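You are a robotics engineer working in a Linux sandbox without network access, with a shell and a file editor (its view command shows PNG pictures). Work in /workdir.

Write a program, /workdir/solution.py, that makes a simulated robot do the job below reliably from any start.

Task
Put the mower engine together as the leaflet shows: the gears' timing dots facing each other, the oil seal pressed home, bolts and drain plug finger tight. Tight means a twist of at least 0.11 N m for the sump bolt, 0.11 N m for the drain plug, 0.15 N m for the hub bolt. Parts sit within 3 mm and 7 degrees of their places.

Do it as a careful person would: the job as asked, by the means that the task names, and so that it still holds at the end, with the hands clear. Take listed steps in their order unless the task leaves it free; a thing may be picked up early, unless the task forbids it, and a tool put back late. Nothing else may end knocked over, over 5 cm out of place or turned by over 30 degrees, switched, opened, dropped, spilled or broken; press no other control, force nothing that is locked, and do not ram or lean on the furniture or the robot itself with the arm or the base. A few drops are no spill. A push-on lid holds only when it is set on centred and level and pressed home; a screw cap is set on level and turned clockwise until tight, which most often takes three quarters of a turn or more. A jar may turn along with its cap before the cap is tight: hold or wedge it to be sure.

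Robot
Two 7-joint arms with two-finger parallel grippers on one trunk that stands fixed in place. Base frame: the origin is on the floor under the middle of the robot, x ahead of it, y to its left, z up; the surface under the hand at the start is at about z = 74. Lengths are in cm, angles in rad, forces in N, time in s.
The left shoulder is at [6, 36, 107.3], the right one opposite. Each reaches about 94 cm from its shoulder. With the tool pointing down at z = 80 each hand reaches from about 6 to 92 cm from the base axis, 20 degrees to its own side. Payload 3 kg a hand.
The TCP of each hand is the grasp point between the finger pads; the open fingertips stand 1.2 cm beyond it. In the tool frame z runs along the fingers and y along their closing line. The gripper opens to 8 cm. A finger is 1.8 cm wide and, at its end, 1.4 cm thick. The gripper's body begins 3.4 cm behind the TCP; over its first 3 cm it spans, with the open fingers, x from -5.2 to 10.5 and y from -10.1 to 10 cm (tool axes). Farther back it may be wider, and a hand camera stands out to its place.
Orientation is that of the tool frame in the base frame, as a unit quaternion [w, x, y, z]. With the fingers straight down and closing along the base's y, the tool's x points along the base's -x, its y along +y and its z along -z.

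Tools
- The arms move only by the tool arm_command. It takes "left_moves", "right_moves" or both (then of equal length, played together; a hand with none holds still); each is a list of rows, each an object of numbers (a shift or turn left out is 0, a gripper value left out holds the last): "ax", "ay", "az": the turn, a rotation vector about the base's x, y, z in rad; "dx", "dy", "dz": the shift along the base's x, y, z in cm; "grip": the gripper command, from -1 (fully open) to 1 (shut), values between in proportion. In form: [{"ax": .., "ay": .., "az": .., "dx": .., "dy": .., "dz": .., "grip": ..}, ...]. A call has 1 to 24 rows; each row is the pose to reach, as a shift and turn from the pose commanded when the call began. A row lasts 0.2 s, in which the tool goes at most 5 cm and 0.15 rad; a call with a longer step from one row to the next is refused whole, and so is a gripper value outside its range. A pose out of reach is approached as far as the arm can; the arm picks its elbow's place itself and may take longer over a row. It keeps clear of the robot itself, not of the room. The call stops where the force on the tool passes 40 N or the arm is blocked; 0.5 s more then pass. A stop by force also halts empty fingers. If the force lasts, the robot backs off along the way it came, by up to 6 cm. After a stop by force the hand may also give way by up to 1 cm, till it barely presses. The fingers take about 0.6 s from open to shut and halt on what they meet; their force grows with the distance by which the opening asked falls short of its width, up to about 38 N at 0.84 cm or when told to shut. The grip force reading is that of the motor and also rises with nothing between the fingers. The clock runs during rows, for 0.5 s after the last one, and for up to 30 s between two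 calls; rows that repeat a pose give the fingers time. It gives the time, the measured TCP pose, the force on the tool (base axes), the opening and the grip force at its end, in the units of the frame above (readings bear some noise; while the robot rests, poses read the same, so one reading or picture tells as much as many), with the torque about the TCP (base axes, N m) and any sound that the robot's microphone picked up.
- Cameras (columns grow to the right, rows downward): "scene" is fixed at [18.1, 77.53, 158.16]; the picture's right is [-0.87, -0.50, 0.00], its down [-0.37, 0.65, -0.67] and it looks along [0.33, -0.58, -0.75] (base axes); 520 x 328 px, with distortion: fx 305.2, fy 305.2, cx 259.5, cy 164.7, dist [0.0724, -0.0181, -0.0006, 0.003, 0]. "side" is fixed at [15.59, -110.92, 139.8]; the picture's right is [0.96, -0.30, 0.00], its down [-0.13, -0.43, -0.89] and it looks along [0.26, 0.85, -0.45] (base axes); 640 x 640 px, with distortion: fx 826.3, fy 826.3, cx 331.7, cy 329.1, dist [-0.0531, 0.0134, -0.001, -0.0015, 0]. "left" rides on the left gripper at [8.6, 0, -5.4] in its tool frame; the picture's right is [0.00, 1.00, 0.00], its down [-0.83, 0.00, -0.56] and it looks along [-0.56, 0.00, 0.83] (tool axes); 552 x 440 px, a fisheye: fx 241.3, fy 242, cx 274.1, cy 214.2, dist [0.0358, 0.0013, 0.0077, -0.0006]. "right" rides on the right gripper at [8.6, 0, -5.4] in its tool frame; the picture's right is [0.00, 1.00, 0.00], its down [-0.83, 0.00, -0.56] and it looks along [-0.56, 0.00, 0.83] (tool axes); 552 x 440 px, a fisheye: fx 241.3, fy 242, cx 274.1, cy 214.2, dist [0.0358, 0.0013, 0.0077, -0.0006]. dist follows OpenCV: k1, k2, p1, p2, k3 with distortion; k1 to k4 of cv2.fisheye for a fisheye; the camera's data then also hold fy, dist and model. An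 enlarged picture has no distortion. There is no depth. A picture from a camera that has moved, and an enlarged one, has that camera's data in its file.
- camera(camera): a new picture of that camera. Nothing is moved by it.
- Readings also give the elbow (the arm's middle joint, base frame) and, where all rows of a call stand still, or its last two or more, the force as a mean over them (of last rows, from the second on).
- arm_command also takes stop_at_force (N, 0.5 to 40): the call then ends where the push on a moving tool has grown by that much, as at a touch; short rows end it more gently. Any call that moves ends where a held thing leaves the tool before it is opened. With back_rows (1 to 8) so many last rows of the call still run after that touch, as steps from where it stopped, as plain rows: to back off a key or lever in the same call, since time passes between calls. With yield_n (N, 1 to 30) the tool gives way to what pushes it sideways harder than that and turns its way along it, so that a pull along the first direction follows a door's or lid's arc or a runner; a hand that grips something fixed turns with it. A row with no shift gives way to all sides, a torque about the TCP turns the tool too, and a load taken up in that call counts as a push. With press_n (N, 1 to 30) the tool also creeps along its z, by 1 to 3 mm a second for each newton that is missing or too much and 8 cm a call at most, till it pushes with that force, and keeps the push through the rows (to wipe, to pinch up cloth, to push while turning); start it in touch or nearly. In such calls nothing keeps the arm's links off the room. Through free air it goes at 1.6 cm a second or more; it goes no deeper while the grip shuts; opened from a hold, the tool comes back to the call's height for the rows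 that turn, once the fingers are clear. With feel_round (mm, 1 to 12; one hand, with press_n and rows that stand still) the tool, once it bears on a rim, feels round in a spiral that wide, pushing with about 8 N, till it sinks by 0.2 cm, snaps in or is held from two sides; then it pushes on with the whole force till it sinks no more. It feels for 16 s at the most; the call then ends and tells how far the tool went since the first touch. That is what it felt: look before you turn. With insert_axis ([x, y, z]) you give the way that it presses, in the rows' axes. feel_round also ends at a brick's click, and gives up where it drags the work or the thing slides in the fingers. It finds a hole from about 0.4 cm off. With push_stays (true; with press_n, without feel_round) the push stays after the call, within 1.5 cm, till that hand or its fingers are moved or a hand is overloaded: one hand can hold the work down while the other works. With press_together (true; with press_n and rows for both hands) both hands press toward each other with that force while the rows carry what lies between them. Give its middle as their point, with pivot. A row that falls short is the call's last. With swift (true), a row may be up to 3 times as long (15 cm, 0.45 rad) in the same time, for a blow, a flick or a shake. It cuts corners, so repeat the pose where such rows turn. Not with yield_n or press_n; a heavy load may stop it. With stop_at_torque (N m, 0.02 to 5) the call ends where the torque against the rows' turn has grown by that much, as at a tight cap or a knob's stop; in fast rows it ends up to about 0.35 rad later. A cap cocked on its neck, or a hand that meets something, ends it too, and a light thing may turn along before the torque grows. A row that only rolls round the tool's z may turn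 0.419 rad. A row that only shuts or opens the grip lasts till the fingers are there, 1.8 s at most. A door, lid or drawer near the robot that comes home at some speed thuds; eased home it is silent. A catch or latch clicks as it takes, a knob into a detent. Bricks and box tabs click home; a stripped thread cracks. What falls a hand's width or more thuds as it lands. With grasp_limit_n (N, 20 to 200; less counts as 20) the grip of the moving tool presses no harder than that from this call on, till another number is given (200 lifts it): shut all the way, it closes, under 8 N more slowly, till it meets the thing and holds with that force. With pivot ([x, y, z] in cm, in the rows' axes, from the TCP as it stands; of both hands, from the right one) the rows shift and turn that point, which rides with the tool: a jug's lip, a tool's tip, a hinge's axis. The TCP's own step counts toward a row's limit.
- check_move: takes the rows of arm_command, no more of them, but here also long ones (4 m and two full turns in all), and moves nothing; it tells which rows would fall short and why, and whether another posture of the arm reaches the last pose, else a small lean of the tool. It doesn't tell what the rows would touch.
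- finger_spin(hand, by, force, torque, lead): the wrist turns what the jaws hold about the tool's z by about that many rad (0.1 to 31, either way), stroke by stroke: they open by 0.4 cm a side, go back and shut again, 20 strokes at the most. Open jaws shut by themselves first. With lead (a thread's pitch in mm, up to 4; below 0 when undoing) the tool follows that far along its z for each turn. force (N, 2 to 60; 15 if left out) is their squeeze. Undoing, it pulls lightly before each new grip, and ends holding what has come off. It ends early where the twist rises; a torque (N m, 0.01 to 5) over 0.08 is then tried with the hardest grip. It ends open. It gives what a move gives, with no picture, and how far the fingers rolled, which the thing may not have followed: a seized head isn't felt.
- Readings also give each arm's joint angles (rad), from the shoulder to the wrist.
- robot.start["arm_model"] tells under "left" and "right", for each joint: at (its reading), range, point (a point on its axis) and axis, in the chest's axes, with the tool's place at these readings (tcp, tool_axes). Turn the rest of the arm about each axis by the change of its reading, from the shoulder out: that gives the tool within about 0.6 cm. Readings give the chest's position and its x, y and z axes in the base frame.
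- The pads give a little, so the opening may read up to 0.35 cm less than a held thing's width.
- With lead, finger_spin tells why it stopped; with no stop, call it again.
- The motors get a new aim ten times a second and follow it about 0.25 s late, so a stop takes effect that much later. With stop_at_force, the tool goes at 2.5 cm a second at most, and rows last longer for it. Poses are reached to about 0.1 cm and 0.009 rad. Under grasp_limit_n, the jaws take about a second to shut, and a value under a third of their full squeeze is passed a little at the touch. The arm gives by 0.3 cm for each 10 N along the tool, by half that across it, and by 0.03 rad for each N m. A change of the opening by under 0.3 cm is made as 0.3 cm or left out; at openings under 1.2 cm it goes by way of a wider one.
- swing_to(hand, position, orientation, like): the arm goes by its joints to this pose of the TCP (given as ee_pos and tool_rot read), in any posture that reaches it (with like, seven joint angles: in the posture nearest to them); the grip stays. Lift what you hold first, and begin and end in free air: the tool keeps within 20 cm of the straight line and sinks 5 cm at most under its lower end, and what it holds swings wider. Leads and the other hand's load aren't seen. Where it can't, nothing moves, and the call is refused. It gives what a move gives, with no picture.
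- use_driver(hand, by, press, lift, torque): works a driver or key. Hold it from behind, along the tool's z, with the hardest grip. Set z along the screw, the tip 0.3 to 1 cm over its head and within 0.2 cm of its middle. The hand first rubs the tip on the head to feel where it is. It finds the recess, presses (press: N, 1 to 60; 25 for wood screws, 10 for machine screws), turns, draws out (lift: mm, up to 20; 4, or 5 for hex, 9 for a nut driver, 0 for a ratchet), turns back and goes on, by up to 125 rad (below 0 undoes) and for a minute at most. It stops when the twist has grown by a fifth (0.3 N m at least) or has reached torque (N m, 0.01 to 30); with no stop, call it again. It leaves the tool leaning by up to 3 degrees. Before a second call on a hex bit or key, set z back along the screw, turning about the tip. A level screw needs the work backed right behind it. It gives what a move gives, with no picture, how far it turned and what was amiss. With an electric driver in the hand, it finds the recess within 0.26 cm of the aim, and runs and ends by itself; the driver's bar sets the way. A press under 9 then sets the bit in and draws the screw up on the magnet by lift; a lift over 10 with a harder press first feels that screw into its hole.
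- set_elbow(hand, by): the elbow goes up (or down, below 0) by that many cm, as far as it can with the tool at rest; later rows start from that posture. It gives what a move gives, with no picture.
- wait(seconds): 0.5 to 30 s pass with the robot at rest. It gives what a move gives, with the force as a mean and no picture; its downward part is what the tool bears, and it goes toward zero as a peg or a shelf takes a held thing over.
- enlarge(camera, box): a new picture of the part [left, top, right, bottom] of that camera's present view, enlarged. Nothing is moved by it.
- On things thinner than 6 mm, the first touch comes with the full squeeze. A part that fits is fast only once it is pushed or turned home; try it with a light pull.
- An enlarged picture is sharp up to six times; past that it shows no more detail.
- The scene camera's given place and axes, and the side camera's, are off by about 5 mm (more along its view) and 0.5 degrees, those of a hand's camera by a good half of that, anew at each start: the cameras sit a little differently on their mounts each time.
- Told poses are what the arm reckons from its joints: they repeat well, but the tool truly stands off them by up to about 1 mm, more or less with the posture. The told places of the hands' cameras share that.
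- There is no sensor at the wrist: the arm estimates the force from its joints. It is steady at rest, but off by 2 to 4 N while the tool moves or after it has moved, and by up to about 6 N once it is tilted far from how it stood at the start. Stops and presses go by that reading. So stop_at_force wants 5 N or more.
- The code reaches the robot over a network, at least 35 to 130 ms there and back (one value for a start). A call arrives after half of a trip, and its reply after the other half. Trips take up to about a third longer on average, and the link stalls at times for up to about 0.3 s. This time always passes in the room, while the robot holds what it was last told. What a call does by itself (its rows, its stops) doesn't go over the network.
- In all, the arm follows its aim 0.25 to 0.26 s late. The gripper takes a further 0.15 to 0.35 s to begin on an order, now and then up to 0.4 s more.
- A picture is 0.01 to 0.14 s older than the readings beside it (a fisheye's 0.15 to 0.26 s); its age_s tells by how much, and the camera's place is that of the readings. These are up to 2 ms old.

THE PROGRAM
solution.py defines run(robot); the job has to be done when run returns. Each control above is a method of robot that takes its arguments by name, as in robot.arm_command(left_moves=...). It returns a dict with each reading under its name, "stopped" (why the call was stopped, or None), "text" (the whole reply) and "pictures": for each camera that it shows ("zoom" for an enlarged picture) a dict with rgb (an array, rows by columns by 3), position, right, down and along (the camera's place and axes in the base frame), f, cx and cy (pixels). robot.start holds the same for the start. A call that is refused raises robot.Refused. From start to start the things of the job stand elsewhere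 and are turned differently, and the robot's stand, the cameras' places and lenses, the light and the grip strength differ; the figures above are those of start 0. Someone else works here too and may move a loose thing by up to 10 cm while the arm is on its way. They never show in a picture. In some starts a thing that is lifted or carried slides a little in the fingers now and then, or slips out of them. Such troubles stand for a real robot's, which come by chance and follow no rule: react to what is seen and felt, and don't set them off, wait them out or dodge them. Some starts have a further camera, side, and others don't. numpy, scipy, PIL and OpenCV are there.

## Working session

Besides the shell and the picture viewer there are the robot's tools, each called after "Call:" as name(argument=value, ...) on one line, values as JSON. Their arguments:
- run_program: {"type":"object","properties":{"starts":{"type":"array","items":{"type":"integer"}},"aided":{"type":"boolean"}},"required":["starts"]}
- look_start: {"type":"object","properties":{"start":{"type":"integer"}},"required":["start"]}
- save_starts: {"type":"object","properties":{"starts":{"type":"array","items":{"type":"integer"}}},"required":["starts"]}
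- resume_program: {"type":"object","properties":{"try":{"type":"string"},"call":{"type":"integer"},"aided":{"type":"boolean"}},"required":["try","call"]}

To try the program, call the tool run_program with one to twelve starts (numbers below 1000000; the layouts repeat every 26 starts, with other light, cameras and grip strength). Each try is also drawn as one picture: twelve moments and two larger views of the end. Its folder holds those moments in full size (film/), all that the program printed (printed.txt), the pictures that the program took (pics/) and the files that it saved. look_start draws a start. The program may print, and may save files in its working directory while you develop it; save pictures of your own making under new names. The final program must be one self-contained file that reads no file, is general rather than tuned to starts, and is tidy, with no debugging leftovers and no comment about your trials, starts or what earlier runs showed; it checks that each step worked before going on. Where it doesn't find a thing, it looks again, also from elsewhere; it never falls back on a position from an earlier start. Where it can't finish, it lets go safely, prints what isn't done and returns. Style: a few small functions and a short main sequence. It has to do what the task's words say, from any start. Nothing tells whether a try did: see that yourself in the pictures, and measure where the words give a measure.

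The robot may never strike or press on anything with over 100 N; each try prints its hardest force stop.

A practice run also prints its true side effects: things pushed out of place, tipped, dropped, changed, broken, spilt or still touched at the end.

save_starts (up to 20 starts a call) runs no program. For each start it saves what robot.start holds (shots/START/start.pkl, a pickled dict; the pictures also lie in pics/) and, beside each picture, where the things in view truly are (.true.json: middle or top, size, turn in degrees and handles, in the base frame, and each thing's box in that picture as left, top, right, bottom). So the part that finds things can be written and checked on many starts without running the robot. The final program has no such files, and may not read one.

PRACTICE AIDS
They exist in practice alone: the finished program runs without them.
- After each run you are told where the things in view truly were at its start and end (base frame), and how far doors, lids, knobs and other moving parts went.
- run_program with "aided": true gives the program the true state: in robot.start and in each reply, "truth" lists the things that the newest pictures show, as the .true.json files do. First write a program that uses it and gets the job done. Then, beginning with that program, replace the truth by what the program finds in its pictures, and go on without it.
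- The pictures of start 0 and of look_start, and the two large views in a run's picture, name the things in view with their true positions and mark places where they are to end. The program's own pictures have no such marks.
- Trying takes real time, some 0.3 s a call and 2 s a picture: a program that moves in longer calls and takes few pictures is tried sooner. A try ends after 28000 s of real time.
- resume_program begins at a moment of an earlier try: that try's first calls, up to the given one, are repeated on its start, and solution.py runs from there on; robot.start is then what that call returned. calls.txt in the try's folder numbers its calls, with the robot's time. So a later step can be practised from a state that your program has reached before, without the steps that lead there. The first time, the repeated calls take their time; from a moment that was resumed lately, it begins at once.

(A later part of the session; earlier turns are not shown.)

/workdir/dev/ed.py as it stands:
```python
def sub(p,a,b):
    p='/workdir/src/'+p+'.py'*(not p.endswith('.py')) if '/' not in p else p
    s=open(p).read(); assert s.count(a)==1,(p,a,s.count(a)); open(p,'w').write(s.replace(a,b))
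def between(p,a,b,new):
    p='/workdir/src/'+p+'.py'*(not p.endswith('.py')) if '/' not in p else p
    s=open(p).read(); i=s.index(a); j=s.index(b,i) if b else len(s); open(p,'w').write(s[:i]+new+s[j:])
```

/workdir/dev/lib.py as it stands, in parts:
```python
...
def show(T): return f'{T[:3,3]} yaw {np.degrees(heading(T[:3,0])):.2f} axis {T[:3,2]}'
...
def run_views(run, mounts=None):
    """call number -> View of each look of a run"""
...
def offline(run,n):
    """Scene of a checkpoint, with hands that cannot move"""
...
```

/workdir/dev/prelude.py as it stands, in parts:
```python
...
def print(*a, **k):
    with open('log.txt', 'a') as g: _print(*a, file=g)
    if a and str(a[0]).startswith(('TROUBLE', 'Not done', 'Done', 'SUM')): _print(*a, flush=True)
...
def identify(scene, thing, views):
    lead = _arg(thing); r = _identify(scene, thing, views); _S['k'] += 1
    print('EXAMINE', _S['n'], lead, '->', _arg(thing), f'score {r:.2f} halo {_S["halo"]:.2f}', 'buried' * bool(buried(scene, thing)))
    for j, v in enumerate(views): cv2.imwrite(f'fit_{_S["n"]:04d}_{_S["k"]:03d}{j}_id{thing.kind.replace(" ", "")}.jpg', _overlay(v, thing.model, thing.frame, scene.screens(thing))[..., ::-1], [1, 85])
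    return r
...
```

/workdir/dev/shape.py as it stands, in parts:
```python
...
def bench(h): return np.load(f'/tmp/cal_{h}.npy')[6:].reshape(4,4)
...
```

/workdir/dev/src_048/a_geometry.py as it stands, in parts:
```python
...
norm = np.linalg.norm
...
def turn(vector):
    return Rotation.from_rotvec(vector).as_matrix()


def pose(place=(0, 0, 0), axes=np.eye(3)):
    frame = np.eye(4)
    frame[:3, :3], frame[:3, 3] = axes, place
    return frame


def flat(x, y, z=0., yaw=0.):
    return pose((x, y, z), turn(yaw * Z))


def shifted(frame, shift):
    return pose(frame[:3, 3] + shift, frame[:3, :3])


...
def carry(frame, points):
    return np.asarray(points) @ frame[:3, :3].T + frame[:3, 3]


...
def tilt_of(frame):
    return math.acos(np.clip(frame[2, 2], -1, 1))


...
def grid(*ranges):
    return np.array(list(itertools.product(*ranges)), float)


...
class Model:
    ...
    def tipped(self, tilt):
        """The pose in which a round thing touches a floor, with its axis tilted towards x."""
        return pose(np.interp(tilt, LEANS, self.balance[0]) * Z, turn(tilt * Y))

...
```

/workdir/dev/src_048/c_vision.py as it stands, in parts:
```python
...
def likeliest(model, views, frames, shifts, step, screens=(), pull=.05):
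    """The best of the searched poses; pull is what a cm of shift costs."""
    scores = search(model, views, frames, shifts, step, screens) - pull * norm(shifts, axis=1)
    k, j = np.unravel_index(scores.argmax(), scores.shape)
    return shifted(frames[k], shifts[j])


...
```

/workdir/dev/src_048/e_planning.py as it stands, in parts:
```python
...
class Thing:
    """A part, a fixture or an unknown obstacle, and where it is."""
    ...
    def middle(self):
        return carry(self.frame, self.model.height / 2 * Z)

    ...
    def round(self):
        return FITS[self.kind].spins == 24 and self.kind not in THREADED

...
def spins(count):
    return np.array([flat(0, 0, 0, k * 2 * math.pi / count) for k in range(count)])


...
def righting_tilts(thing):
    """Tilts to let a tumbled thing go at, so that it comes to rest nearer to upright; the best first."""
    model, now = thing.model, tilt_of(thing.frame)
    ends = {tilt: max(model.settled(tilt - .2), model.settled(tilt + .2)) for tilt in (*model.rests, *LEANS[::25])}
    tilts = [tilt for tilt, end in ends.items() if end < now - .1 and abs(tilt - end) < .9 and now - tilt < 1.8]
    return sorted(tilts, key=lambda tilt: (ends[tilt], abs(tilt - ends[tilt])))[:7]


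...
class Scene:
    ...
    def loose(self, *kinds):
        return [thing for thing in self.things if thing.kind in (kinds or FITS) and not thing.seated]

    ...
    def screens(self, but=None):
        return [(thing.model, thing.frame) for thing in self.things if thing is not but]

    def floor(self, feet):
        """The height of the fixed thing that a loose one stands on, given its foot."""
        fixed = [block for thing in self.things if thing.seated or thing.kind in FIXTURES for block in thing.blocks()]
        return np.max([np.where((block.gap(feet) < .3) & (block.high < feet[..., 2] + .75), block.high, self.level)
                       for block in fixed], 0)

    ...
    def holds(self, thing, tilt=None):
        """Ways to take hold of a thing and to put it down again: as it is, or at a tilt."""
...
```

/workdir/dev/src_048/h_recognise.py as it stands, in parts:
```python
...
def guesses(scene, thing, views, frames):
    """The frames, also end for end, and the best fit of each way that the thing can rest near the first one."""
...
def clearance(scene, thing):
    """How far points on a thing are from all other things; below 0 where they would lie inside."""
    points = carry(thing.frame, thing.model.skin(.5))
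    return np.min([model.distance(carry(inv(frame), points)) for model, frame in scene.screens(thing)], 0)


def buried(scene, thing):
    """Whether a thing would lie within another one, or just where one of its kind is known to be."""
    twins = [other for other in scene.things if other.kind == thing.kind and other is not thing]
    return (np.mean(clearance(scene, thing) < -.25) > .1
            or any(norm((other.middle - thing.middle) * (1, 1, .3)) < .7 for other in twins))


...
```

View /tmp/m.png

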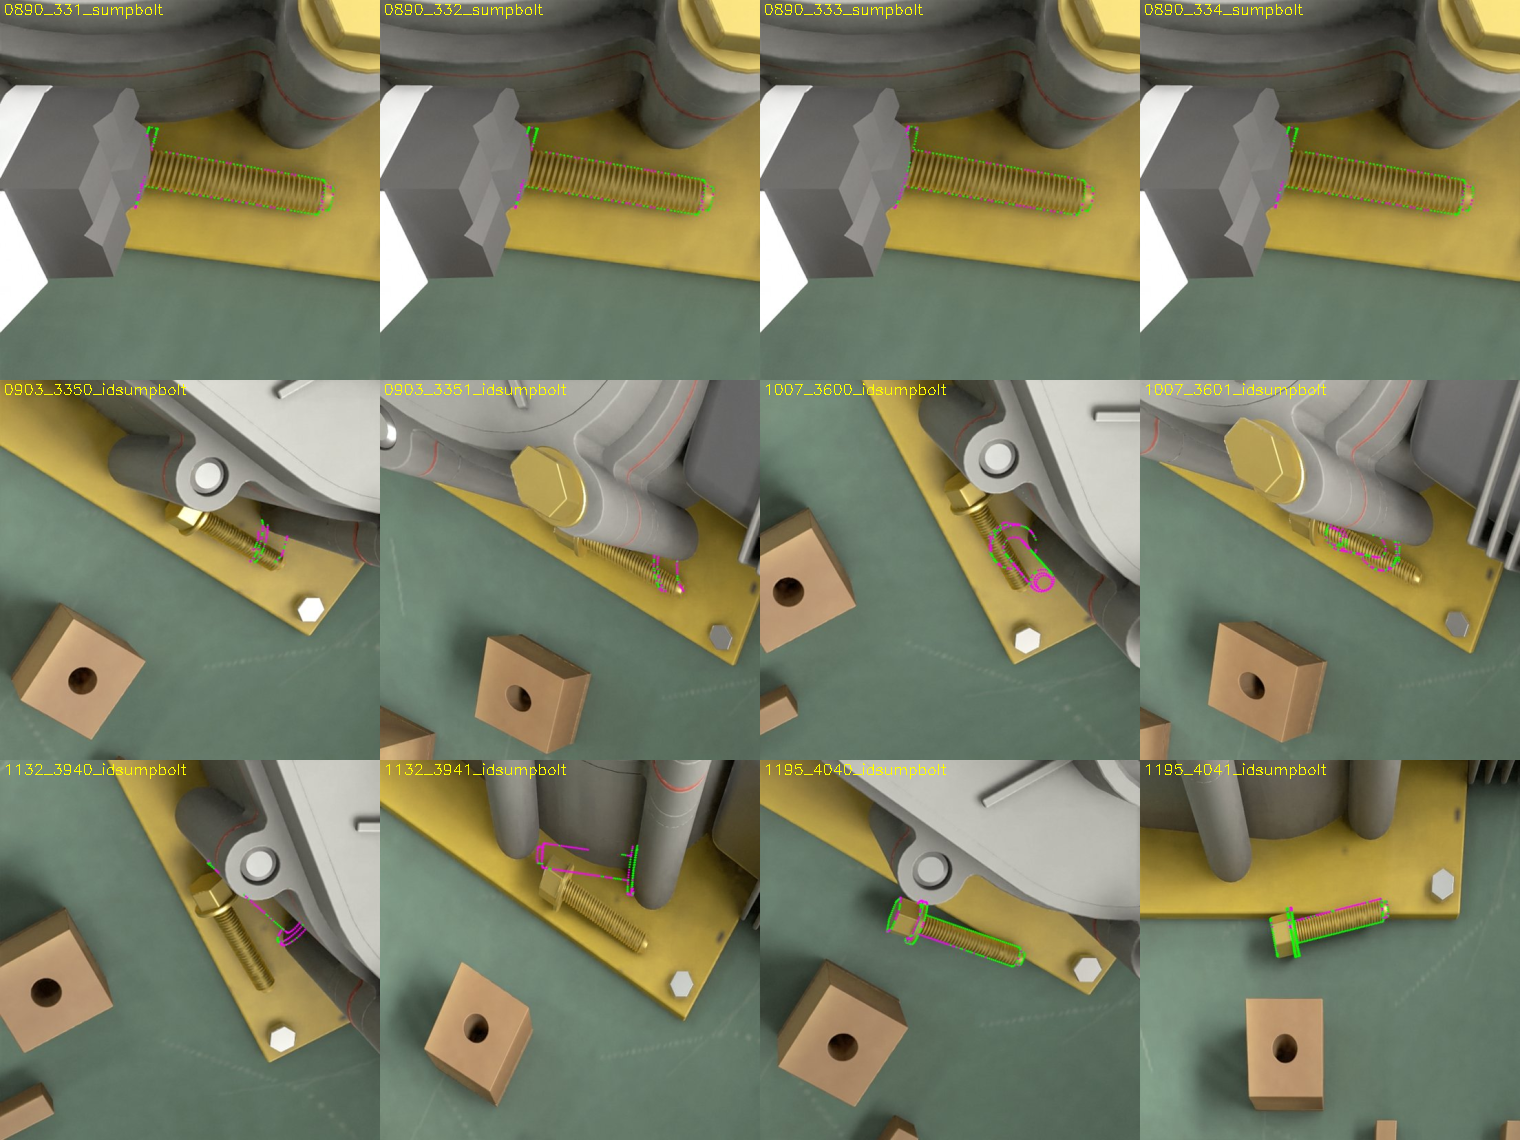

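```bash
cd /workdir; dev/e <<'EOF'
from ed import *
between('h_recognise','def guesses(','def clearance(','''def guesses(scene, thing, views, frames):
    """The frames, also end for end, and the best fit of each way of resting near the first one and near the thing."""
    model, centre, rested = thing.model, thing.model.height / 2 * Z, []
    if model.radius > 5:
        return frames
    for tilt, (near, span) in itertools.product(model.rests, ((Thing(thing.kind, frames[0]), 8), (thing, 18))):
        rest = shifted(model.tipped(tilt), -carry(model.tipped(tilt), centre) * (1, 1, 0))
        turns = flat(*near.middle[:2], scene.floor(near.foot)) @ spins(36 if 0 < tilt < math.pi else 1) @ rest
        shifts = .15 * grid(*[range(-span, span + 1)] * 2, [0])
        rested.append(likeliest(model, views, turns, shifts, .15, scene.screens(thing), .02))
    return [*rested, *frames, *(frame @ pose(2 * centre, turn(math.pi * X)) for frame in frames)]


''')
EOF
cat > dev/t_id2.py <<'EOF'
from dry import *
run='048_start43'; V=run_views(run)
for st,n,lead in ((873,903,(2.4,-9.3,1.3)),(985,1007,(3.5,-9.2,1.3)),(1110,1132,(2.5,-9.4,1.3)),(1173,1195,(2.6,-9.8,1.2))):
    scene=offline(run,st); t=min(scene.loose('sump bolt'),key=lambda t:norm(t.middle-scene.bench[:3,3]-lead))
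    t.frame=shifted(t.frame,scene.bench[:3,3]+lead-t.middle)
    cs=[c for c in V if c<=n][-2:]; t0=time.time()
    s=identify(scene,t,[V[c] for c in cs]); print(n,cs,f'{s:.2f}',t.middle-scene.bench[:3,3],np.degrees(tilt_of(t.frame)),buried(scene,t),f'{time.time()-t0:.0f}s')
EOF
dev/r dev/t_id2.py &
cat > dev/t_dw.py <<'EOF'
from dry import *
run='048_start43'; scene=offline(run,619); t=scene.loose('dowel')[0]; print(show(t.frame),np.degrees(righting_tilts(t)),np.degrees(t.model.rests))
for flip in (0,1):
    for tilt in righting_tilts(t):
        t0=time.time(); h=scene.holds(t,tilt); print(flip,np.degrees(tilt).round(),[(round(p.cost,1),p.hand.name) for p in h],f'{time.time()-t0:.0f}s')
    t.frame=t.frame@pose(t.model.height*Z,turn(math.pi*X))
EOF
dev/r dev/t_dw.py; wait
```

```text
[71.598 13.705 74.507] yaw 35.82 axis [-0.585  0.811  0.   ] [0.] [  0.  90. 180.]
0 0.0 [] 1s
1 0.0 [] 1s
903 [899, 903] 0.66 [ 2.737 -6.812  1.286] 83.49920768586097 False 6s
1007 [1003, 1007] 0.35 [ 5.667 -6.969  1.255] 83.4956614537683 False 6s
1132 [1128, 1132] 0.74 [ 2.744 -7.276  1.268] 83.49994901069054 False 5s
1195 [1191, 1195] 0.74 [ 2.503 -8.936  1.044] 91.45189878796631 False 6s
```

```bash
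cd /workdir && wc -l src/*.py && ls dev | head -100 && cat dev/t_dw.py
```

```text
   274 src/a_geometry.py
    81 src/b_models.py
   198 src/c_vision.py
   218 src/d_arms.py
   484 src/e_planning.py
   221 src/f_handling.py
   127 src/g_survey.py
   359 src/h_recognise.py
   319 src/i_steps.py
    44 src/z_main.py
  2325 total
_m.py
ba.py
base.py
build.py
chain.py
d1.py
diag.py
dm.py
dry.py
e
ed.py
fits.py
full.py
guess0.py
hard.sh
hunt.py
ins.py
k1.py
lg
lib.py
lint.py
log.sh
mont.py
near.py
ov
p1.py
p2.py
p3.py
prelude.py
q1.py
q2.py
q3.py
q4.py
q5.py
q6.py
r
shape.py
soft.py
src_044
src_045
src_047
src_048
svy.py
t1.py
t10.py
t11.py
t12.py
t13.py
t14.py
t15.py
t2.py
t3.py
t4.py
t5.py
t6.py
t7.py
t8.py
t9.py
t_b.py
t_b2.py
t_b3.py
t_b4.py
t_b5.py
t_b6.py
t_drag.py
t_dw.py
t_fa.py
t_fa2.py
t_ferry.py
t_g2.py
t_gask.py
t_hunt.py
t_id.py
t_id2.py
t_lead.py
t_loc.py
t_piv.py
t_plate.py
t_plate2.py
t_reg.py
t_shank.py
t_stock.py
t_turn.py
tid
tq
trk.py
tw.py
v1.py
v10.py
v2.py
v3.py
v4.py
v5.py
v6.py
v7.py
v8.py
v9.py
vw.py
x1.py
from dry import *
run='048_start43'; scene=offline(run,619); t=scene.loose('dowel')[0]; print(show(t.frame),np.degrees(righting_tilts(t)),np.degrees(t.model.rests))
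for flip in (0,1):
    for tilt in righting_tilts(t):
        t0=time.time(); h=scene.holds(t,tilt); print(flip,np.degrees(tilt).round(),[(round(p.cost,1),p.hand.name) for p in h],f'{time.time()-t0:.0f}s')
    t.frame=t.frame@pose(t.model.height*Z,turn(math.pi*X))
```

```bash
cd /workdir && cat src/e_planning.py
```

```text
# ------------------------------------------------------------------------------------- planning

BENCH_LEVEL, CRUISE = 74, 34
Fit = collections.namedtuple('Fit', 'seats mouth tips width drop spins play least_drop', defaults=(24, .8, 0))
FITS = {  # where a part sits and first meets the engine; how it is gripped, and how far it may slide down by itself
    'crank gear': Fit([(0, 0, 7)], 18.15, 1.28, 3.1, 1.3, 1),
    'camshaft': Fit([(*CAM, 2.4)], 4.1, 6.2, 1.44, .3, 1),
    'strainer': Fit([(*STRAINER, 5.8)], 7.22, 1.9, 2, .3),
    'governor gear': Fit([(*GOVERNOR, 7)], 10, 1.3, 1.6, .6, 16),
    'washer': Fit([(0, 0, 9.2)], 18.15, .05, 3.8, 1),
    'spool': Fit([(*GOVERNOR, 9.05)], 10, .45, 1.3, .4),
    'dowel': Fit([(*at, 6.8) for at in DOWEL_HOLES], 8, 1.45, 1, .2),
    'gasket': Fit([(0, 0, 8)], 9.2, -.7, .87, .95, 1),
    'cover': Fit([(0, 0, 8.12)], 16.6, 3.5, 4.36, .3, 1),
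    'sump bolt': Fit([(*at, 7.72) for at in BOLT_HOLES], 11.1, 4.58, 1.25, 2.5, 24, 1.2, 1.8),
    'drain plug': Fit([(*DRAIN, 11.2)], 11.6, 1.62, 1.7, .2, 6),
    'seal': Fit([(0, 0, 13)], 18.15, .36, .55, 5),
    'pulley': Fit([(0, 0, 13.9)], 18.15, .6, 4.8, 1),
    'hub': Fit([(0, 0, 15.7)], 18.15, 1.9, 5.2, .3),
    'hub bolt': Fit([(0, 0, 17.6)], 18.9, 2.76, 1.6, .6),
}
THREADED, SOFT, FIXTURES = ('sump bolt', 'drain plug', 'hub bolt'), ('gasket', 'seal'), ('case', 'racks')
FASTENERS = (*THREADED, 'seal')
TILTS = (0, 15, -15, 30, -30, 40, -40, 50, -50, 58)
COVER_WEIGHT = (-1.6, 2.4, 0)
Grasps = collections.namedtuple('Grasps', 'tools cost width opening ends', defaults=[None])
Plan = collections.namedtuple('Plan', 'cost hand grasp width opening fetch_joints seat seat_joints', defaults=[None])


class Thing:
    """A part, a fixture or an unknown obstacle, and where it is."""

    def __init__(self, kind, frame, model=None):
        self.kind, self.frame, self.model = kind, frame, model or MODELS[kind]
        self.seated = self.fast = False

    @property
    def place(self):
        return self.frame[:3, 3]

    @property
    def middle(self):
        return carry(self.frame, self.model.height / 2 * Z)

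    @property
    def foot(self):
        """The point under the middle that is as low as the thing reaches."""
        return np.r_[self.middle[:2], self.place[2] - self.model.tipped(tilt_of(self.frame))[2, 3]]

    @property
    def upright(self):
        return tilt_of(self.frame) < .1

    @property
    def lying(self):
        """Whether it is a bolt on its side."""
        return self.kind in THREADED and .6 < tilt_of(self.frame) < 2.4

    @property
    def round(self):
        return FITS[self.kind].spins == 24 and self.kind not in THREADED

    def rolls(self, frame):
        """The frame with each turn that a hexagon head may have."""
        return frame @ spins(60)[range(-5, 5) if self.kind in THREADED else [0]]

    def blocks(self):
        """Upright prisms from the floor up that cover the thing."""
        lean = math.sin(tilt_of(self.frame))
        for prism in self.model.prisms:
            ends = carry(self.frame, [(x, y, z) for x, y, _ in prism.circles for z in (prism.low, prism.high)])
            radii = np.repeat(prism.circles[:, 2], 2) + .14 * (isinstance(prism, Gear) or self.kind == 'racks')
            circles = np.c_[ends[:, :2], radii][::1 if lean > .1 else 2]
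            yield Prism(circles, 0, (ends[:, 2] + lean * radii).max(), None if lean > .1 else prism.wall)

    def corners(self, margin):
        """Points round the thing, to aim a picture at."""
        middles = carry(self.frame, [(x, y, z) for prism in self.model.prisms for x, y, _ in prism.circles
                                     for z in (prism.low, prism.high)])
        radii = np.array([r for prism in self.model.prisms for r in prism.circles[:, 2] for _ in range(2)])
        ways = np.r_[np.eye(3), -np.eye(3)] @ self.frame[:3, :3].T
        reach = radii[:, None] * [1, 1, 0, 1, 1, 0] + margin
        return (middles[:, None] + reach[..., None] * ways).reshape(-1, 3)


@functools.cache
def hand_skin(opening):
    """Points on the hand, each with the room that it needs."""
    pads = Model(fingers(opening)).skin(.35)
    return np.r_[np.c_[pads, np.where(pads[:, 2] > -1, .03, .12)], np.c_[BODY_SKIN, np.full(len(BODY_SKIN), .3)]]


def sides(blocks, points, reach):
    """For each block near the points: the block, which points, and their level distance from it."""
    order = points[:, 2].argsort()
    x, y, z = points[order].T.copy()
    for block in blocks:
        near = np.flatnonzero(abs(x[:z.searchsorted(block.high + reach)] - block.middle[0]) < block.radius + reach)
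        near = order[near[abs(y[near] - block.middle[1]) < block.radius + reach]]
        if len(near):
            yield block, near, block.gap(points[near])


def crowding(blocks, points, room, steep=np.inf):
    """A cost for each set of points: it grows as they near the blocks, and steeply where one lacks its room."""
    count, size = points.shape[:2]
    points, cost = points.reshape(-1, 3), np.zeros(count)
    for block, near, side in sides(blocks, points, 2 + room.max()):
        gaps = np.full(count, 9.)
        np.minimum.at(gaps, near // size, corner_distance(side, points[near, 2] - block.high) - room[near % size])
        cost += np.where(gaps < 0, 1 + steep * (abs(gaps) + .1), np.exp(-abs(gaps) / .4))
    return cost


def hand_crowding(blocks, tools, opening, costs=0.):
    """Adds the crowding of the open hand to the costs of poses; a few of its points weed out most poses first."""
    skin, crowd = hand_skin(opening), np.where(np.isfinite(costs), np.zeros(len(tools)), np.inf)
    for points in (skin[::23], skin):
        free = np.isfinite(crowd)
        crowd[free] = crowding(blocks, spread(tools[free], points), points[:, 3]) if free.any() else 0
    return costs + crowd


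def lift_needed(blocks, points, room):
    """How far each set of points has to rise for every point to have its room above the blocks."""
    count, size = points.shape[:2]
    points, lift = points.reshape(-1, 3), np.zeros(count)
    for block, near, side in sides(blocks, points, room.max()):
        need = room[near % size]
        np.maximum.at(lift, near // size, (side < need) * (block.high + need - points[near, 2]))
    return lift


def snagged(thing, tools, opening):
    """Which poses the open hand can't come straight down to without touching a thing."""
    points, hit = spread(inv(thing.frame) @ tools, hand_skin(opening)), np.zeros(len(tools), bool)
    for lift in (0, .5, 1, 1.7, 2.6, 4):
        above = points + lift * thing.frame[2, :3]
        near = np.nonzero(abs(above).max(-1) < max(thing.model.radius, thing.model.height))
        hit[near[0][thing.model.distance(above[near]) < 0]] = True
    return hit


def spread(tools, points):
    return points[:, :3] @ tools[:, :3, :3].mT + tools[:, None, :3, 3]


def raised(frames, lifts):
    frames = frames.copy()
    frames[..., 2, 3] += lifts
    return frames


def spins(count):
    return np.array([flat(0, 0, 0, k * 2 * math.pi / count) for k in range(count)])


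def upright_grasp(tips, tilt):
    """The tool over the z axis, leaning about its closing line, with its lowest corner at a height."""
    low, aside = 1.2 * math.cos(tilt) + .9 * abs(math.sin(tilt)), 1.2 * abs(math.sin(tilt)) - .9 * math.cos(tilt)
    return pose((math.copysign(max(aside, 0), tilt), 0, tips + low), turn(tilt * Y)) @ DOWN


def band_grips(model):
    """Frames on the band of a soft ring, away from any ears, with their y axis across it."""
    rim, out = next(model.prisms[0].outlines(min(.8, 4 / model.radius)))
    middles = rim - out * model.prisms[0].wall / 2
    free = np.all([np.ones(len(rim)), *(ear.beside(middles) > .9 for ear in model.prisms[1:])], 0)
    return np.array([flat(*at, heading(way) + side * math.pi / 2)
                     for at, way in zip(middles[free], out[free]) for side in (-1, 1)])


@functools.cache
def top_grasps(kind):
    """Grasps of a part from its upper end."""
    fit, soft, own, families = FITS[kind], kind in SOFT, list(Thing(kind, np.eye(4)).blocks()), []
    sides = band_grips(MODELS[kind]) if soft else spins(12)[1::2] if kind in THREADED else spins(24)
    for short, tilt in itertools.product((0, .35)[:1 + (fit.tips < 0)], np.radians(TILTS[3 * soft:])):
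        tools = sides @ upright_grasp(fit.tips + short, tilt)
        sag = .6 * abs(tools[:, :3, 1] @ np.cross(COVER_WEIGHT, Z)) * (kind == 'cover')
        costs = 2 * abs(tilt) + 4 * short + sag + hand_crowding(own, tools, fit.width + .9)
        families.append(Grasps(tools, costs, fit.width, fit.width + .9))
    return families


def lying_grasps(thing, floor):
    """Grasps of a bolt, by its shank or its head, that leave its tip free."""
    shank, flange = thing.model.prisms[1:3]
    local = inv(flat(*thing.place[:2], floor + .08, heading(thing.frame[:3, 2]))) @ thing.frame
    crest, face = carry(local, (0, 0, flange.low))[0] - flange.radius * local[2, 2], carry(local, (0, 0, flange.high))
    for lean in np.radians([50, 40, 30, 15, 0]):
        grasps = upright_grasp(0, lean) @ spins(2)
        corner = carry(grasps[0], (-.9, 0, 1.2))[0]
        if shank.high > 4:
            x = crest - .2 - corner - (2 * flange.radius - .2) * math.tan(lean)
            yield Grasps(inv(local) @ flat(x, 0) @ grasps, 2 * abs(lean - .4), 2 * shank.radius, 2 * shank.radius + .9)
        if lean:
            x, z = face[0] + .1 + 1.8 * math.cos(lean) - corner, max(0, face[2] - 1.8 * math.sin(lean))
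            width, cost = FITS[thing.kind].width, 1.5 + .7 * (shank.high > 4) + 2 * abs(lean - .6)
            yield Grasps(inv(local) @ flat(x, 0, z) @ grasps, cost, width, width + .9)


def pinched(tools, points, margin):
    """Which of the points lie between the pads, grown by a margin, and their span along the closing line."""
    x, y, z = np.moveaxis(spread(inv(tools), points), -1, 0)
    between = (abs(x) < .9 + margin) & (z < 1.2 + margin)
    return between, np.where(between, y, 9).min(1), np.where(between, y, -9).max(1)


def rough_grasps(thing, floor, chance, square, count=1200):
    """Random grasps across and along a thing, however it rests; only square ones are sure to hold it as it is."""
    along, skew, lean, roll, offset, lift = chance.uniform(-1, 1, (6, count, 1))
    side, length, tilted = np.arange(count)[:, None] % 6, thing.model.height, math.sin(tilt_of(thing.frame)) > .1
    yaw, free, thin = math.pi * (side + skew), tilted and not square, tilted and thing.middle[2] < floor + 1.2
    endwise, lean = (side < 2) & free, 1.15 * np.cbrt(lean) if square else .95 * lean
    skew, roll = free * np.where(endwise, .15, .8) * skew ** 3, free * np.where(endwise, .15, .45) * roll ** 3
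    yaw = heading(thing.frame[:3, 2]) + skew + math.pi * (side + endwise / 2) if tilted else yaw
    tools = np.tile(np.eye(4), (count, 1, 1))
    tools[:, :3, :3] = axes = turn(yaw * Z) @ turn(roll * X) @ turn(lean * Y) @ DOWN[:3, :3]
    tools[:, :3, 3] = carry(thing.frame, (.5 + .55 * along) * length * Z)
    tools[:, :3, 3] += .9 * offset * axes[..., 0] - (.6 + .4 * square * lift) * axes[..., 2]
    lowest = floor + .08 + abs(axes[:, 2]) @ (.9, 2.4, 1.2)
    tools[:, 2, 3] = lowest + .5 * lift[:, 0] ** 4 if thin else np.maximum(lowest, tools[:, 2, 3])
    skin = carry(thing.frame, thing.model.skin(max(.25, thing.model.radius / 10)))
    (_, low, high), (_, firm_low, firm_high) = pinched(tools, skin, .12), pinched(tools, skin, -.12)
    tools[:, :3, 3] += axes[..., 1] * ((low + high) / 2)[:, None]
    held = length * pinched(tools, carry(thing.frame, np.linspace(0, length, 50)[:, None] * Z), -.05)[0].mean(1)
    costs = (3 * abs(np.sin(2 * skew)) + abs(lean) + 3 * abs(roll) + abs(along) + endwise)[:, 0] + 1.5 / (held + .05)
    firm = (held > min(.25, length / 4)) & (firm_high - firm_low > high - low - .1 - .5 * abs(skew[:, 0]))
    firm &= (skin @ axes[..., 2].T).min(0) - (tools[:, :3, 3] * axes[..., 2]).sum(1) > -3.1
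    openings = np.ceil((high - low + .45 + .3 * square) / .25) * .25
    for opening in np.unique(openings[firm & (openings < 8)]):
        some = firm & (openings == opening)
        yield Grasps(inv(thing.frame) @ tools[some], costs[some], None, opening)


def put_down(thing, grasps, tilt):
    """The grasps, with the thing's frames over the origin of a floor: as it is, or at a tilt with the hand on top."""
    frames = np.array([shifted(thing.frame, -thing.foot) if tilt is None else
                       thing.model.tipped(tilt) @ flat(0, 0, 0, -heading(tool[:3, 2])) for tool in grasps.tools])
    skin = hand_skin(grasps.opening)
    lifts = np.maximum(0, (skin[:, 3] + .03 - spread(frames @ grasps.tools, skin)[..., 2]).max(1))
    return grasps._replace(cost=grasps.cost + np.where(lifts < .4, 3 * lifts, np.inf), ends=raised(frames, lifts))


def righting_tilts(thing):
    """Tilts to let a tumbled thing go at, so that it comes to rest nearer to upright; the best first."""
    model, now = thing.model, tilt_of(thing.frame)
    ends = {tilt: max(model.settled(tilt - .2), model.settled(tilt + .2)) for tilt in (*model.rests, *LEANS[::25])}
    tilts = [tilt for tilt, end in ends.items() if end < now - .1 and abs(tilt - end) < .9 and now - tilt < 1.8]
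    return sorted(tilts, key=lambda tilt: (ends[tilt], abs(tilt - ends[tilt])))[:7]


def rough_pushes(thing, floor, finger, over, draws):
    """Poses with one fingertip beside a thing or just over its crest, by seven numbers each; they end pushed along."""
    (opening, side), (yaw, lean, roll, course, gap, lift, along) = finger, draws.T[..., None]
    tools, ways = np.tile(np.eye(4), (len(draws), 1, 1)), turn(math.pi * course * Z)[..., 0]
    tools[:, :3, :3] = turn(math.pi * yaw * Z) @ turn(.7 * roll * X) @ turn(1.15 * lean * Y) @ DOWN[:3, :3]
    pad = spread(tools, Model(fingers(opening)[3 * side:][:1]).skin(.35))
    lowest = pad[..., 2].min(1, keepdims=True)
    tips = np.c_[np.average(pad[..., :2], 1, (pad[..., 2:] < lowest[:, None] + .5 - .4 * over) * np.ones(2)), lowest]
    skin = thing.model.skin(max(.5, thing.model.radius / 8))
    skin = carry(thing.frame, skin[skin[:, 2].argsort()])
    spots = skin[((norm(skin[:, None, :2] - skin[:, :2], axis=-1) < .6) * (skin[:, 2] - skin[:, 2:])).max(1) < (.08 if over else 99)]
    spots, gap = spots[((along[:, 0] + 1) / 2 * len(spots)).astype(int)], .15 + .15 * gap if over else 1.5 + gap
    spots[:, 2] = spots[:, 2] + .3 if over else floor + .12 + lift[:, 0] ** 4 * np.maximum(0, spots[:, 2] - floor - .4)
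    tools[:, :3, 3] = spots - tips - gap * ways
    askew = abs(np.cross(ways, spots - skin.mean(0))[:, 2]) / max(thing.model.radius, thing.model.height / 2)
    ends, tools = pose() + np.zeros((len(draws), 1, 1)), inv(thing.frame) @ tools
    ends[:, :3, 3] = (2.5 + gap) * ways - .5 * over * Z
    grazing = np.maximum(0, .15 - thing.model.distance(spread(tools, hand_skin(opening)[:-len(BODY_SKIN):7])).min(1))
    costs = 5 * askew + abs(lean[:, 0]) + abs(roll[:, 0]) + 20 * grazing + 2.5 * over
    return Grasps(tools, costs, None, opening, ends @ thing.frame)


def bred(cost_of, chance, size, count=300):
    """Rows of size numbers between -1 and 1, bred from random ones for low cost."""
    draws = chance.uniform(-1, 1, (2 * count, size))
    for step in np.geomspace(.25, .04, 8):
        best = draws[cost_of(draws).argsort()[:count // 6]]
        draws = (np.r_[best, best.repeat(5, 0) + chance.normal(0, step, (5 * len(best), size))] + 1) % 2 - 1
    return draws


class Scene:
    """What is known of the bench, and the hands that work on it."""

    def __init__(self, hands):
        self.hands, self.things, self.level = hands, [], BENCH_LEVEL
        self.bench = self.case = self.bare = self.task = self.trail = None
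        self.just_seen, self.setbacks, self.chance = False, 0, np.random.default_rng(0)

    def place_engine(self, bench):
        self.bench, self.level, self.case, self.trail = bench, bench[2, 3], Thing('case', bench, CASE), bench[:3, 3]
        self.things = [self.case, Thing('racks', bench, RACKS)]

    def loose(self, *kinds):
        return [thing for thing in self.things if thing.kind in (kinds or FITS) and not thing.seated]

    def unfastened(self, kind):
        """The parts of a kind that stand in their seats but have yet to be tightened or pressed home."""
        return [thing for at in FITS[kind].seats if kind in FASTENERS for thing in self.things if thing.kind == kind
                and thing.seated and not thing.fast and norm((thing.place - carry(self.bench, at))[:2]) < 1]

    def seats(self, kind):
        """The seats for a kind of part that are still empty."""
        seats = [self.bench @ flat(*at) for at in FITS[kind].seats]
        return [seat for seat in seats if not any(
            thing.kind == kind and thing.seated and norm((thing.frame - seat)[:2, 3]) < 1 for thing in self.things)]

    def whim(self, size=None):
        """Random costs that grow with the setbacks, so that a failed way isn't just tried again."""
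        return self.setbacks * self.chance.random(size)

    def blocks(self, but=None):
        top = box(-200, 200, -200, 200, 0, self.level)
        return [top, *(block for thing in self.things if thing is not but for block in thing.blocks())]

    def screens(self, but=None):
        return [(thing.model, thing.frame) for thing in self.things if thing is not but]

    def floor(self, feet):
        """The height of the fixed thing that a loose one stands on, given its foot."""
        fixed = [block for thing in self.things if thing.seated or thing.kind in FIXTURES for block in thing.blocks()]
        return np.max([np.where((block.gap(feet) < .3) & (block.high < feet[..., 2] + .75), block.high, self.level)
                       for block in fixed], 0)

    def perch(self, hand, tools):
        """The poses at cruising height above these; far ones are drawn in a little."""
        tools, out = raised(tools, self.level + CRUISE - tools[..., 2, 3]), tools[..., :2, 3] - hand.arm.shoulder[:2]
        tools[..., :2, 3] -= unit(out) * np.clip(norm(out, axis=-1, keepdims=True) - 74, 0, 5)
        return tools

    def reach(self, hand, tools, costs, blocks):
        """Adds the arm's strain to the costs of tool poses; gives the postures at cruising height too."""
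        costs, joints, open_ones = costs.copy(), np.zeros((len(tools), 7)), np.flatnonzero(np.isfinite(costs))
        if len(open_ones):
            tools = tools[open_ones]
            low, strain = hand.arm.postures(tools)
            halfway, between = hand.arm.solve(raised(tools, self.level + 14 - tools[:, 2, 3]), low, 12)
            joints[open_ones], above = hand.arm.solve(self.perch(hand, tools), halfway, 20)
            crowd = crowding([hand.arm.other_shoulder, *blocks], hand.arm.balls(low), FOREARM[:, 2])
            costs[open_ones] += strain + (between + above) / 2 + crowd
        return costs, joints

    def releases(self, tools, fit, width, blocks):
        """The lowest tool poses above these that leave room for the fingers, shut and open; and their costs."""
        skin = np.r_[hand_skin(round(width - .1, 2)), hand_skin(fit.width + fit.play)]
        lifts = np.maximum(fit.least_drop, lift_needed(blocks, spread(tools, skin), skin[:, 3] + .1))
        tools = raised(tools, lifts)
        cost = hand_crowding(blocks, tools, fit.width + fit.play, np.where(lifts > fit.drop, np.inf, .3 * lifts))
        return tools, cost + 3 * np.maximum(0, -tools[:, 2, 0] - .3)

    def fetches(self, thing, families):
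        """For each hand and each family of grasps: what they cost, and the postures above them."""
        blocks = self.blocks(thing)
        screens = [block for block in blocks if 0 < block.distance(thing.middle) < 9 and block.high > thing.middle[2] + 2]
        for grasps in families:
            tools = thing.frame @ grasps.tools
            crowd = hand_crowding(blocks, tools, grasps.opening, grasps.cost)
            crowd = hand_crowding(blocks, tools, 0, crowd) if thing.kind in SOFT else crowd
            eyes = spread(raised(tools, 3.5), np.array([CAMERA_PLACE]))[:, 0]
            crowd += 2 * np.any([block.hides(eyes, thing.middle) for block in screens], 0)
            some = np.argsort(crowd)[:min(200, np.isfinite(crowd).sum())]
            crowd[np.setdiff1d(range(len(crowd)), some[~snagged(thing, tools[some], grasps.opening)][:80])] = np.inf
            for hand in self.hands:
                yield hand, grasps, *self.reach(hand, tools, crowd + self.whim() + self.whim(len(tools)), blocks)

    def plan(self, thing, seat):
        """The best way for one hand to bring a thing to a seat, or None."""
        fit, blocks, best = FITS[thing.kind], self.blocks(thing), Plan(np.inf, *[None] * 7)
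        families = lying_grasps(thing, self.floor(thing.foot)) if thing.lying else top_grasps(thing.kind)
        for hand, grasps, fetch, joints in self.fetches(thing, families):
            if fetch.min() < best.cost:
                count = len(fetch) if fit.spins == 1 else 2 if thing.lying else 1
                some = np.repeat([k for k in fetch.argsort()[:count] if fetch[k] < best.cost], fit.spins)
                tools = seat @ np.tile(spins(fit.spins), (len(some) // fit.spins, 1, 1)) @ grasps.tools[some]
                tools, cost = self.releases(tools, fit, grasps.width, blocks)
                cost, end_joints = self.reach(hand, tools, cost + fetch[some], blocks)
                k = cost.argmin()
                if cost[k] < best.cost:
                    grasp = grasps.tools[some[k]]
                    best = Plan(cost[k], hand, grasp, *grasps[2:4], joints[some[k]], tools[k] @ inv(grasp), end_joints[k])
        return best if best.hand else None

    def plan_upright(self, tips, opening, sweeps=(10,)):
        """The best hand, pose and posture with the fingertips at a point, and the first sweep that it can turn by."""
        tools, blocks = pose(tips + 1.2 * Z) @ spins(72) @ DOWN, self.blocks()
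        crowd = hand_crowding(blocks, tools, opening)
        reaches = [(hand, *self.reach(hand, tools, crowd, blocks)) for hand in self.hands]
        for sweep in sweeps:
            windows, options = (np.arange(72)[:, None] - np.arange(sweep // 5 + 1)) % 72, []
            for hand, costs, joints in reaches:
                jumps = abs(np.diff(joints[windows], axis=1)).max((1, 2)) > .6
                costs = np.where(jumps, np.inf, costs[windows].max(1) + costs[windows].mean(1))
                k = costs.argmin()
                options.append((costs[k] + .3 * (abs(hand.tool[1, 3]) > 55), hand, tools[k], joints[k]))
            cost, *way = min(options, key=lambda option: option[0])
            if cost < np.inf:
                return *way, rad(sweep)
        raise Trouble('no hand has room there')

    def room(self, thing, spots):
        """How far the spots are from all other things; low ones count as farther off."""
        return np.min([block.beside(spots) + 4 * (block.high < self.level + 4) for block in self.blocks(thing)[1:]], 0)

    def clearings(self, thing):
        """Spots of bare bench top, the roomiest and handiest first."""
        spots, chosen = self.bare, []
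        worth = 2 * np.minimum(self.room(thing, spots), thing.model.radius + 11) - .08 * norm(spots - thing.place, axis=1)
        worth -= .15 * abs(spots[:, 0] - 52) + .1 * abs(spots[:, 1])
        for spot in spots[np.argsort(-worth)]:
            if len(chosen) < 5 and all(norm(spot - other) > 9 for other in chosen):
                chosen.append(spot)
        return chosen

    def draw(self, thing, deal, rounds):
        """Plans for the best few of the grasps that deal gives at random; hard places get more rounds."""
        plans = []
        for patience in range(rounds):
            plans += [Plan(costs[k], hand, grasps.tools[k], *grasps[2:4], joints[k], grasps.ends[k])
                      for hand, grasps, costs, joints in self.fetches(thing, deal())
                      for k in [costs.argmin()] if costs[k] < np.inf]
            if any(plan.cost < 3.5 + patience / 4 + self.setbacks for plan in plans):
                break
        return sorted(plans, key=lambda plan: plan.cost)[:3]

    def holds(self, thing, tilt=None):
        """Ways to take hold of a thing and to put it down again: as it is, or at a tilt."""
        def deal():
            families = top_grasps(thing.kind) if big else rough_grasps(thing, floor, self.chance, tilt is not None)
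            return (put_down(thing, grasps, tilt) for grasps in families)

        big, floor = thing.model.radius > 5, self.floor(thing.foot)
        return self.draw(thing, deal, 1 if big else 20 if tilt is None else 6)

    def plan_shift(self, thing, tilt=None):
        """A way to set a thing down on bare bench top, at a tilt or so that it can go to its seat from there."""
        start, blocks = thing.frame, self.blocks(thing)
        for plan, spot in itertools.product(self.holds(thing, tilt), self.clearings(thing)):
            frames = pose(spot) @ spins(12) @ plan.seat
            tools = frames @ plan.grasp
            costs, ends = self.reach(plan.hand, tools, hand_crowding(blocks, tools, plan.opening + .5), blocks)
            for k in np.argsort(costs + abs(ends - plan.fetch_joints).max(1) / 4)[:min(3, np.isfinite(costs).sum())]:
                thing.frame = frames[k]
                tumbled = tilt is not None or not (thing.upright or thing.lying)
                onward, thing.frame = tumbled or self.plan(thing, self.seats(thing.kind)[0]), start
                if onward:
                    return plan._replace(seat=frames[k], seat_joints=ends[k])
        return None

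    def worth(self, thing, spots):
        """How good the spots are for a thing: roomy, within easy reach and near to the bare bench top."""
        far = np.min([norm((spots - hand.arm.shoulder)[:, :2], axis=1) for hand in self.hands], 0)
        off = norm(spots[:, None, :2] - self.bare[::3, :2], axis=-1).min(1)
        return np.minimum(self.room(thing, spots), 10) - np.maximum(0, far - 72) - np.maximum(0, off - 5)

    def plan_nudge(self, thing):
        """A way to move a thing a little towards a better spot with one fingertip, beside it or on it; or None."""
        def pushes(way, draws):
            grasps = rough_pushes(thing, floor, *way, draws)
            moves, skin = grasps.ends - thing.frame, hand_skin(grasps.opening)[::23]
            costs = grasps.cost + course_costs[((draws[:, 3] + 1) * 18).astype(int)]
            for share in (0, 1):
                costs += crowding(blocks, spread((thing.frame + share * moves) @ grasps.tools, skin), skin[:, 3] + .2, 10) / 3
            return grasps._replace(cost=costs + 8 * np.maximum(0, -(thing.frame @ grasps.tools)[:, 0, 2] - .1))

        def deal():
            for way in itertools.product(((0, 0), (7.5, 0), (7.5, 1)), (False, True)):
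                grasps = pushes(way, bred(lambda draws: pushes(way, draws).cost, self.chance, 7))
                costs = np.where(grasps.cost < np.percentile(grasps.cost, 40), grasps.cost, np.inf)
                for frames in (grasps.ends, (grasps.ends + thing.frame) / 2):
                    costs = hand_crowding(blocks, frames @ grasps.tools, grasps.opening, costs)
                yield grasps._replace(cost=costs)

        blocks, floor, ways = self.blocks(thing), self.floor(thing.foot), -3 * spins(72)[1::2, :3, 0]
        core = carry(thing.frame, thing.model.skin(.5))
        core += .25 * unit(thing.middle - core)
        course_costs = 3 - self.worth(thing, thing.middle + ways) + self.worth(thing, thing.middle[None])
        for share in (.33, .66, 1):
            course_costs += 3 * np.minimum(lift_needed(blocks, core + share * ways[:, None], np.zeros(len(core))), 1)
        return next(iter(self.draw(thing, deal, 3)), None)
```

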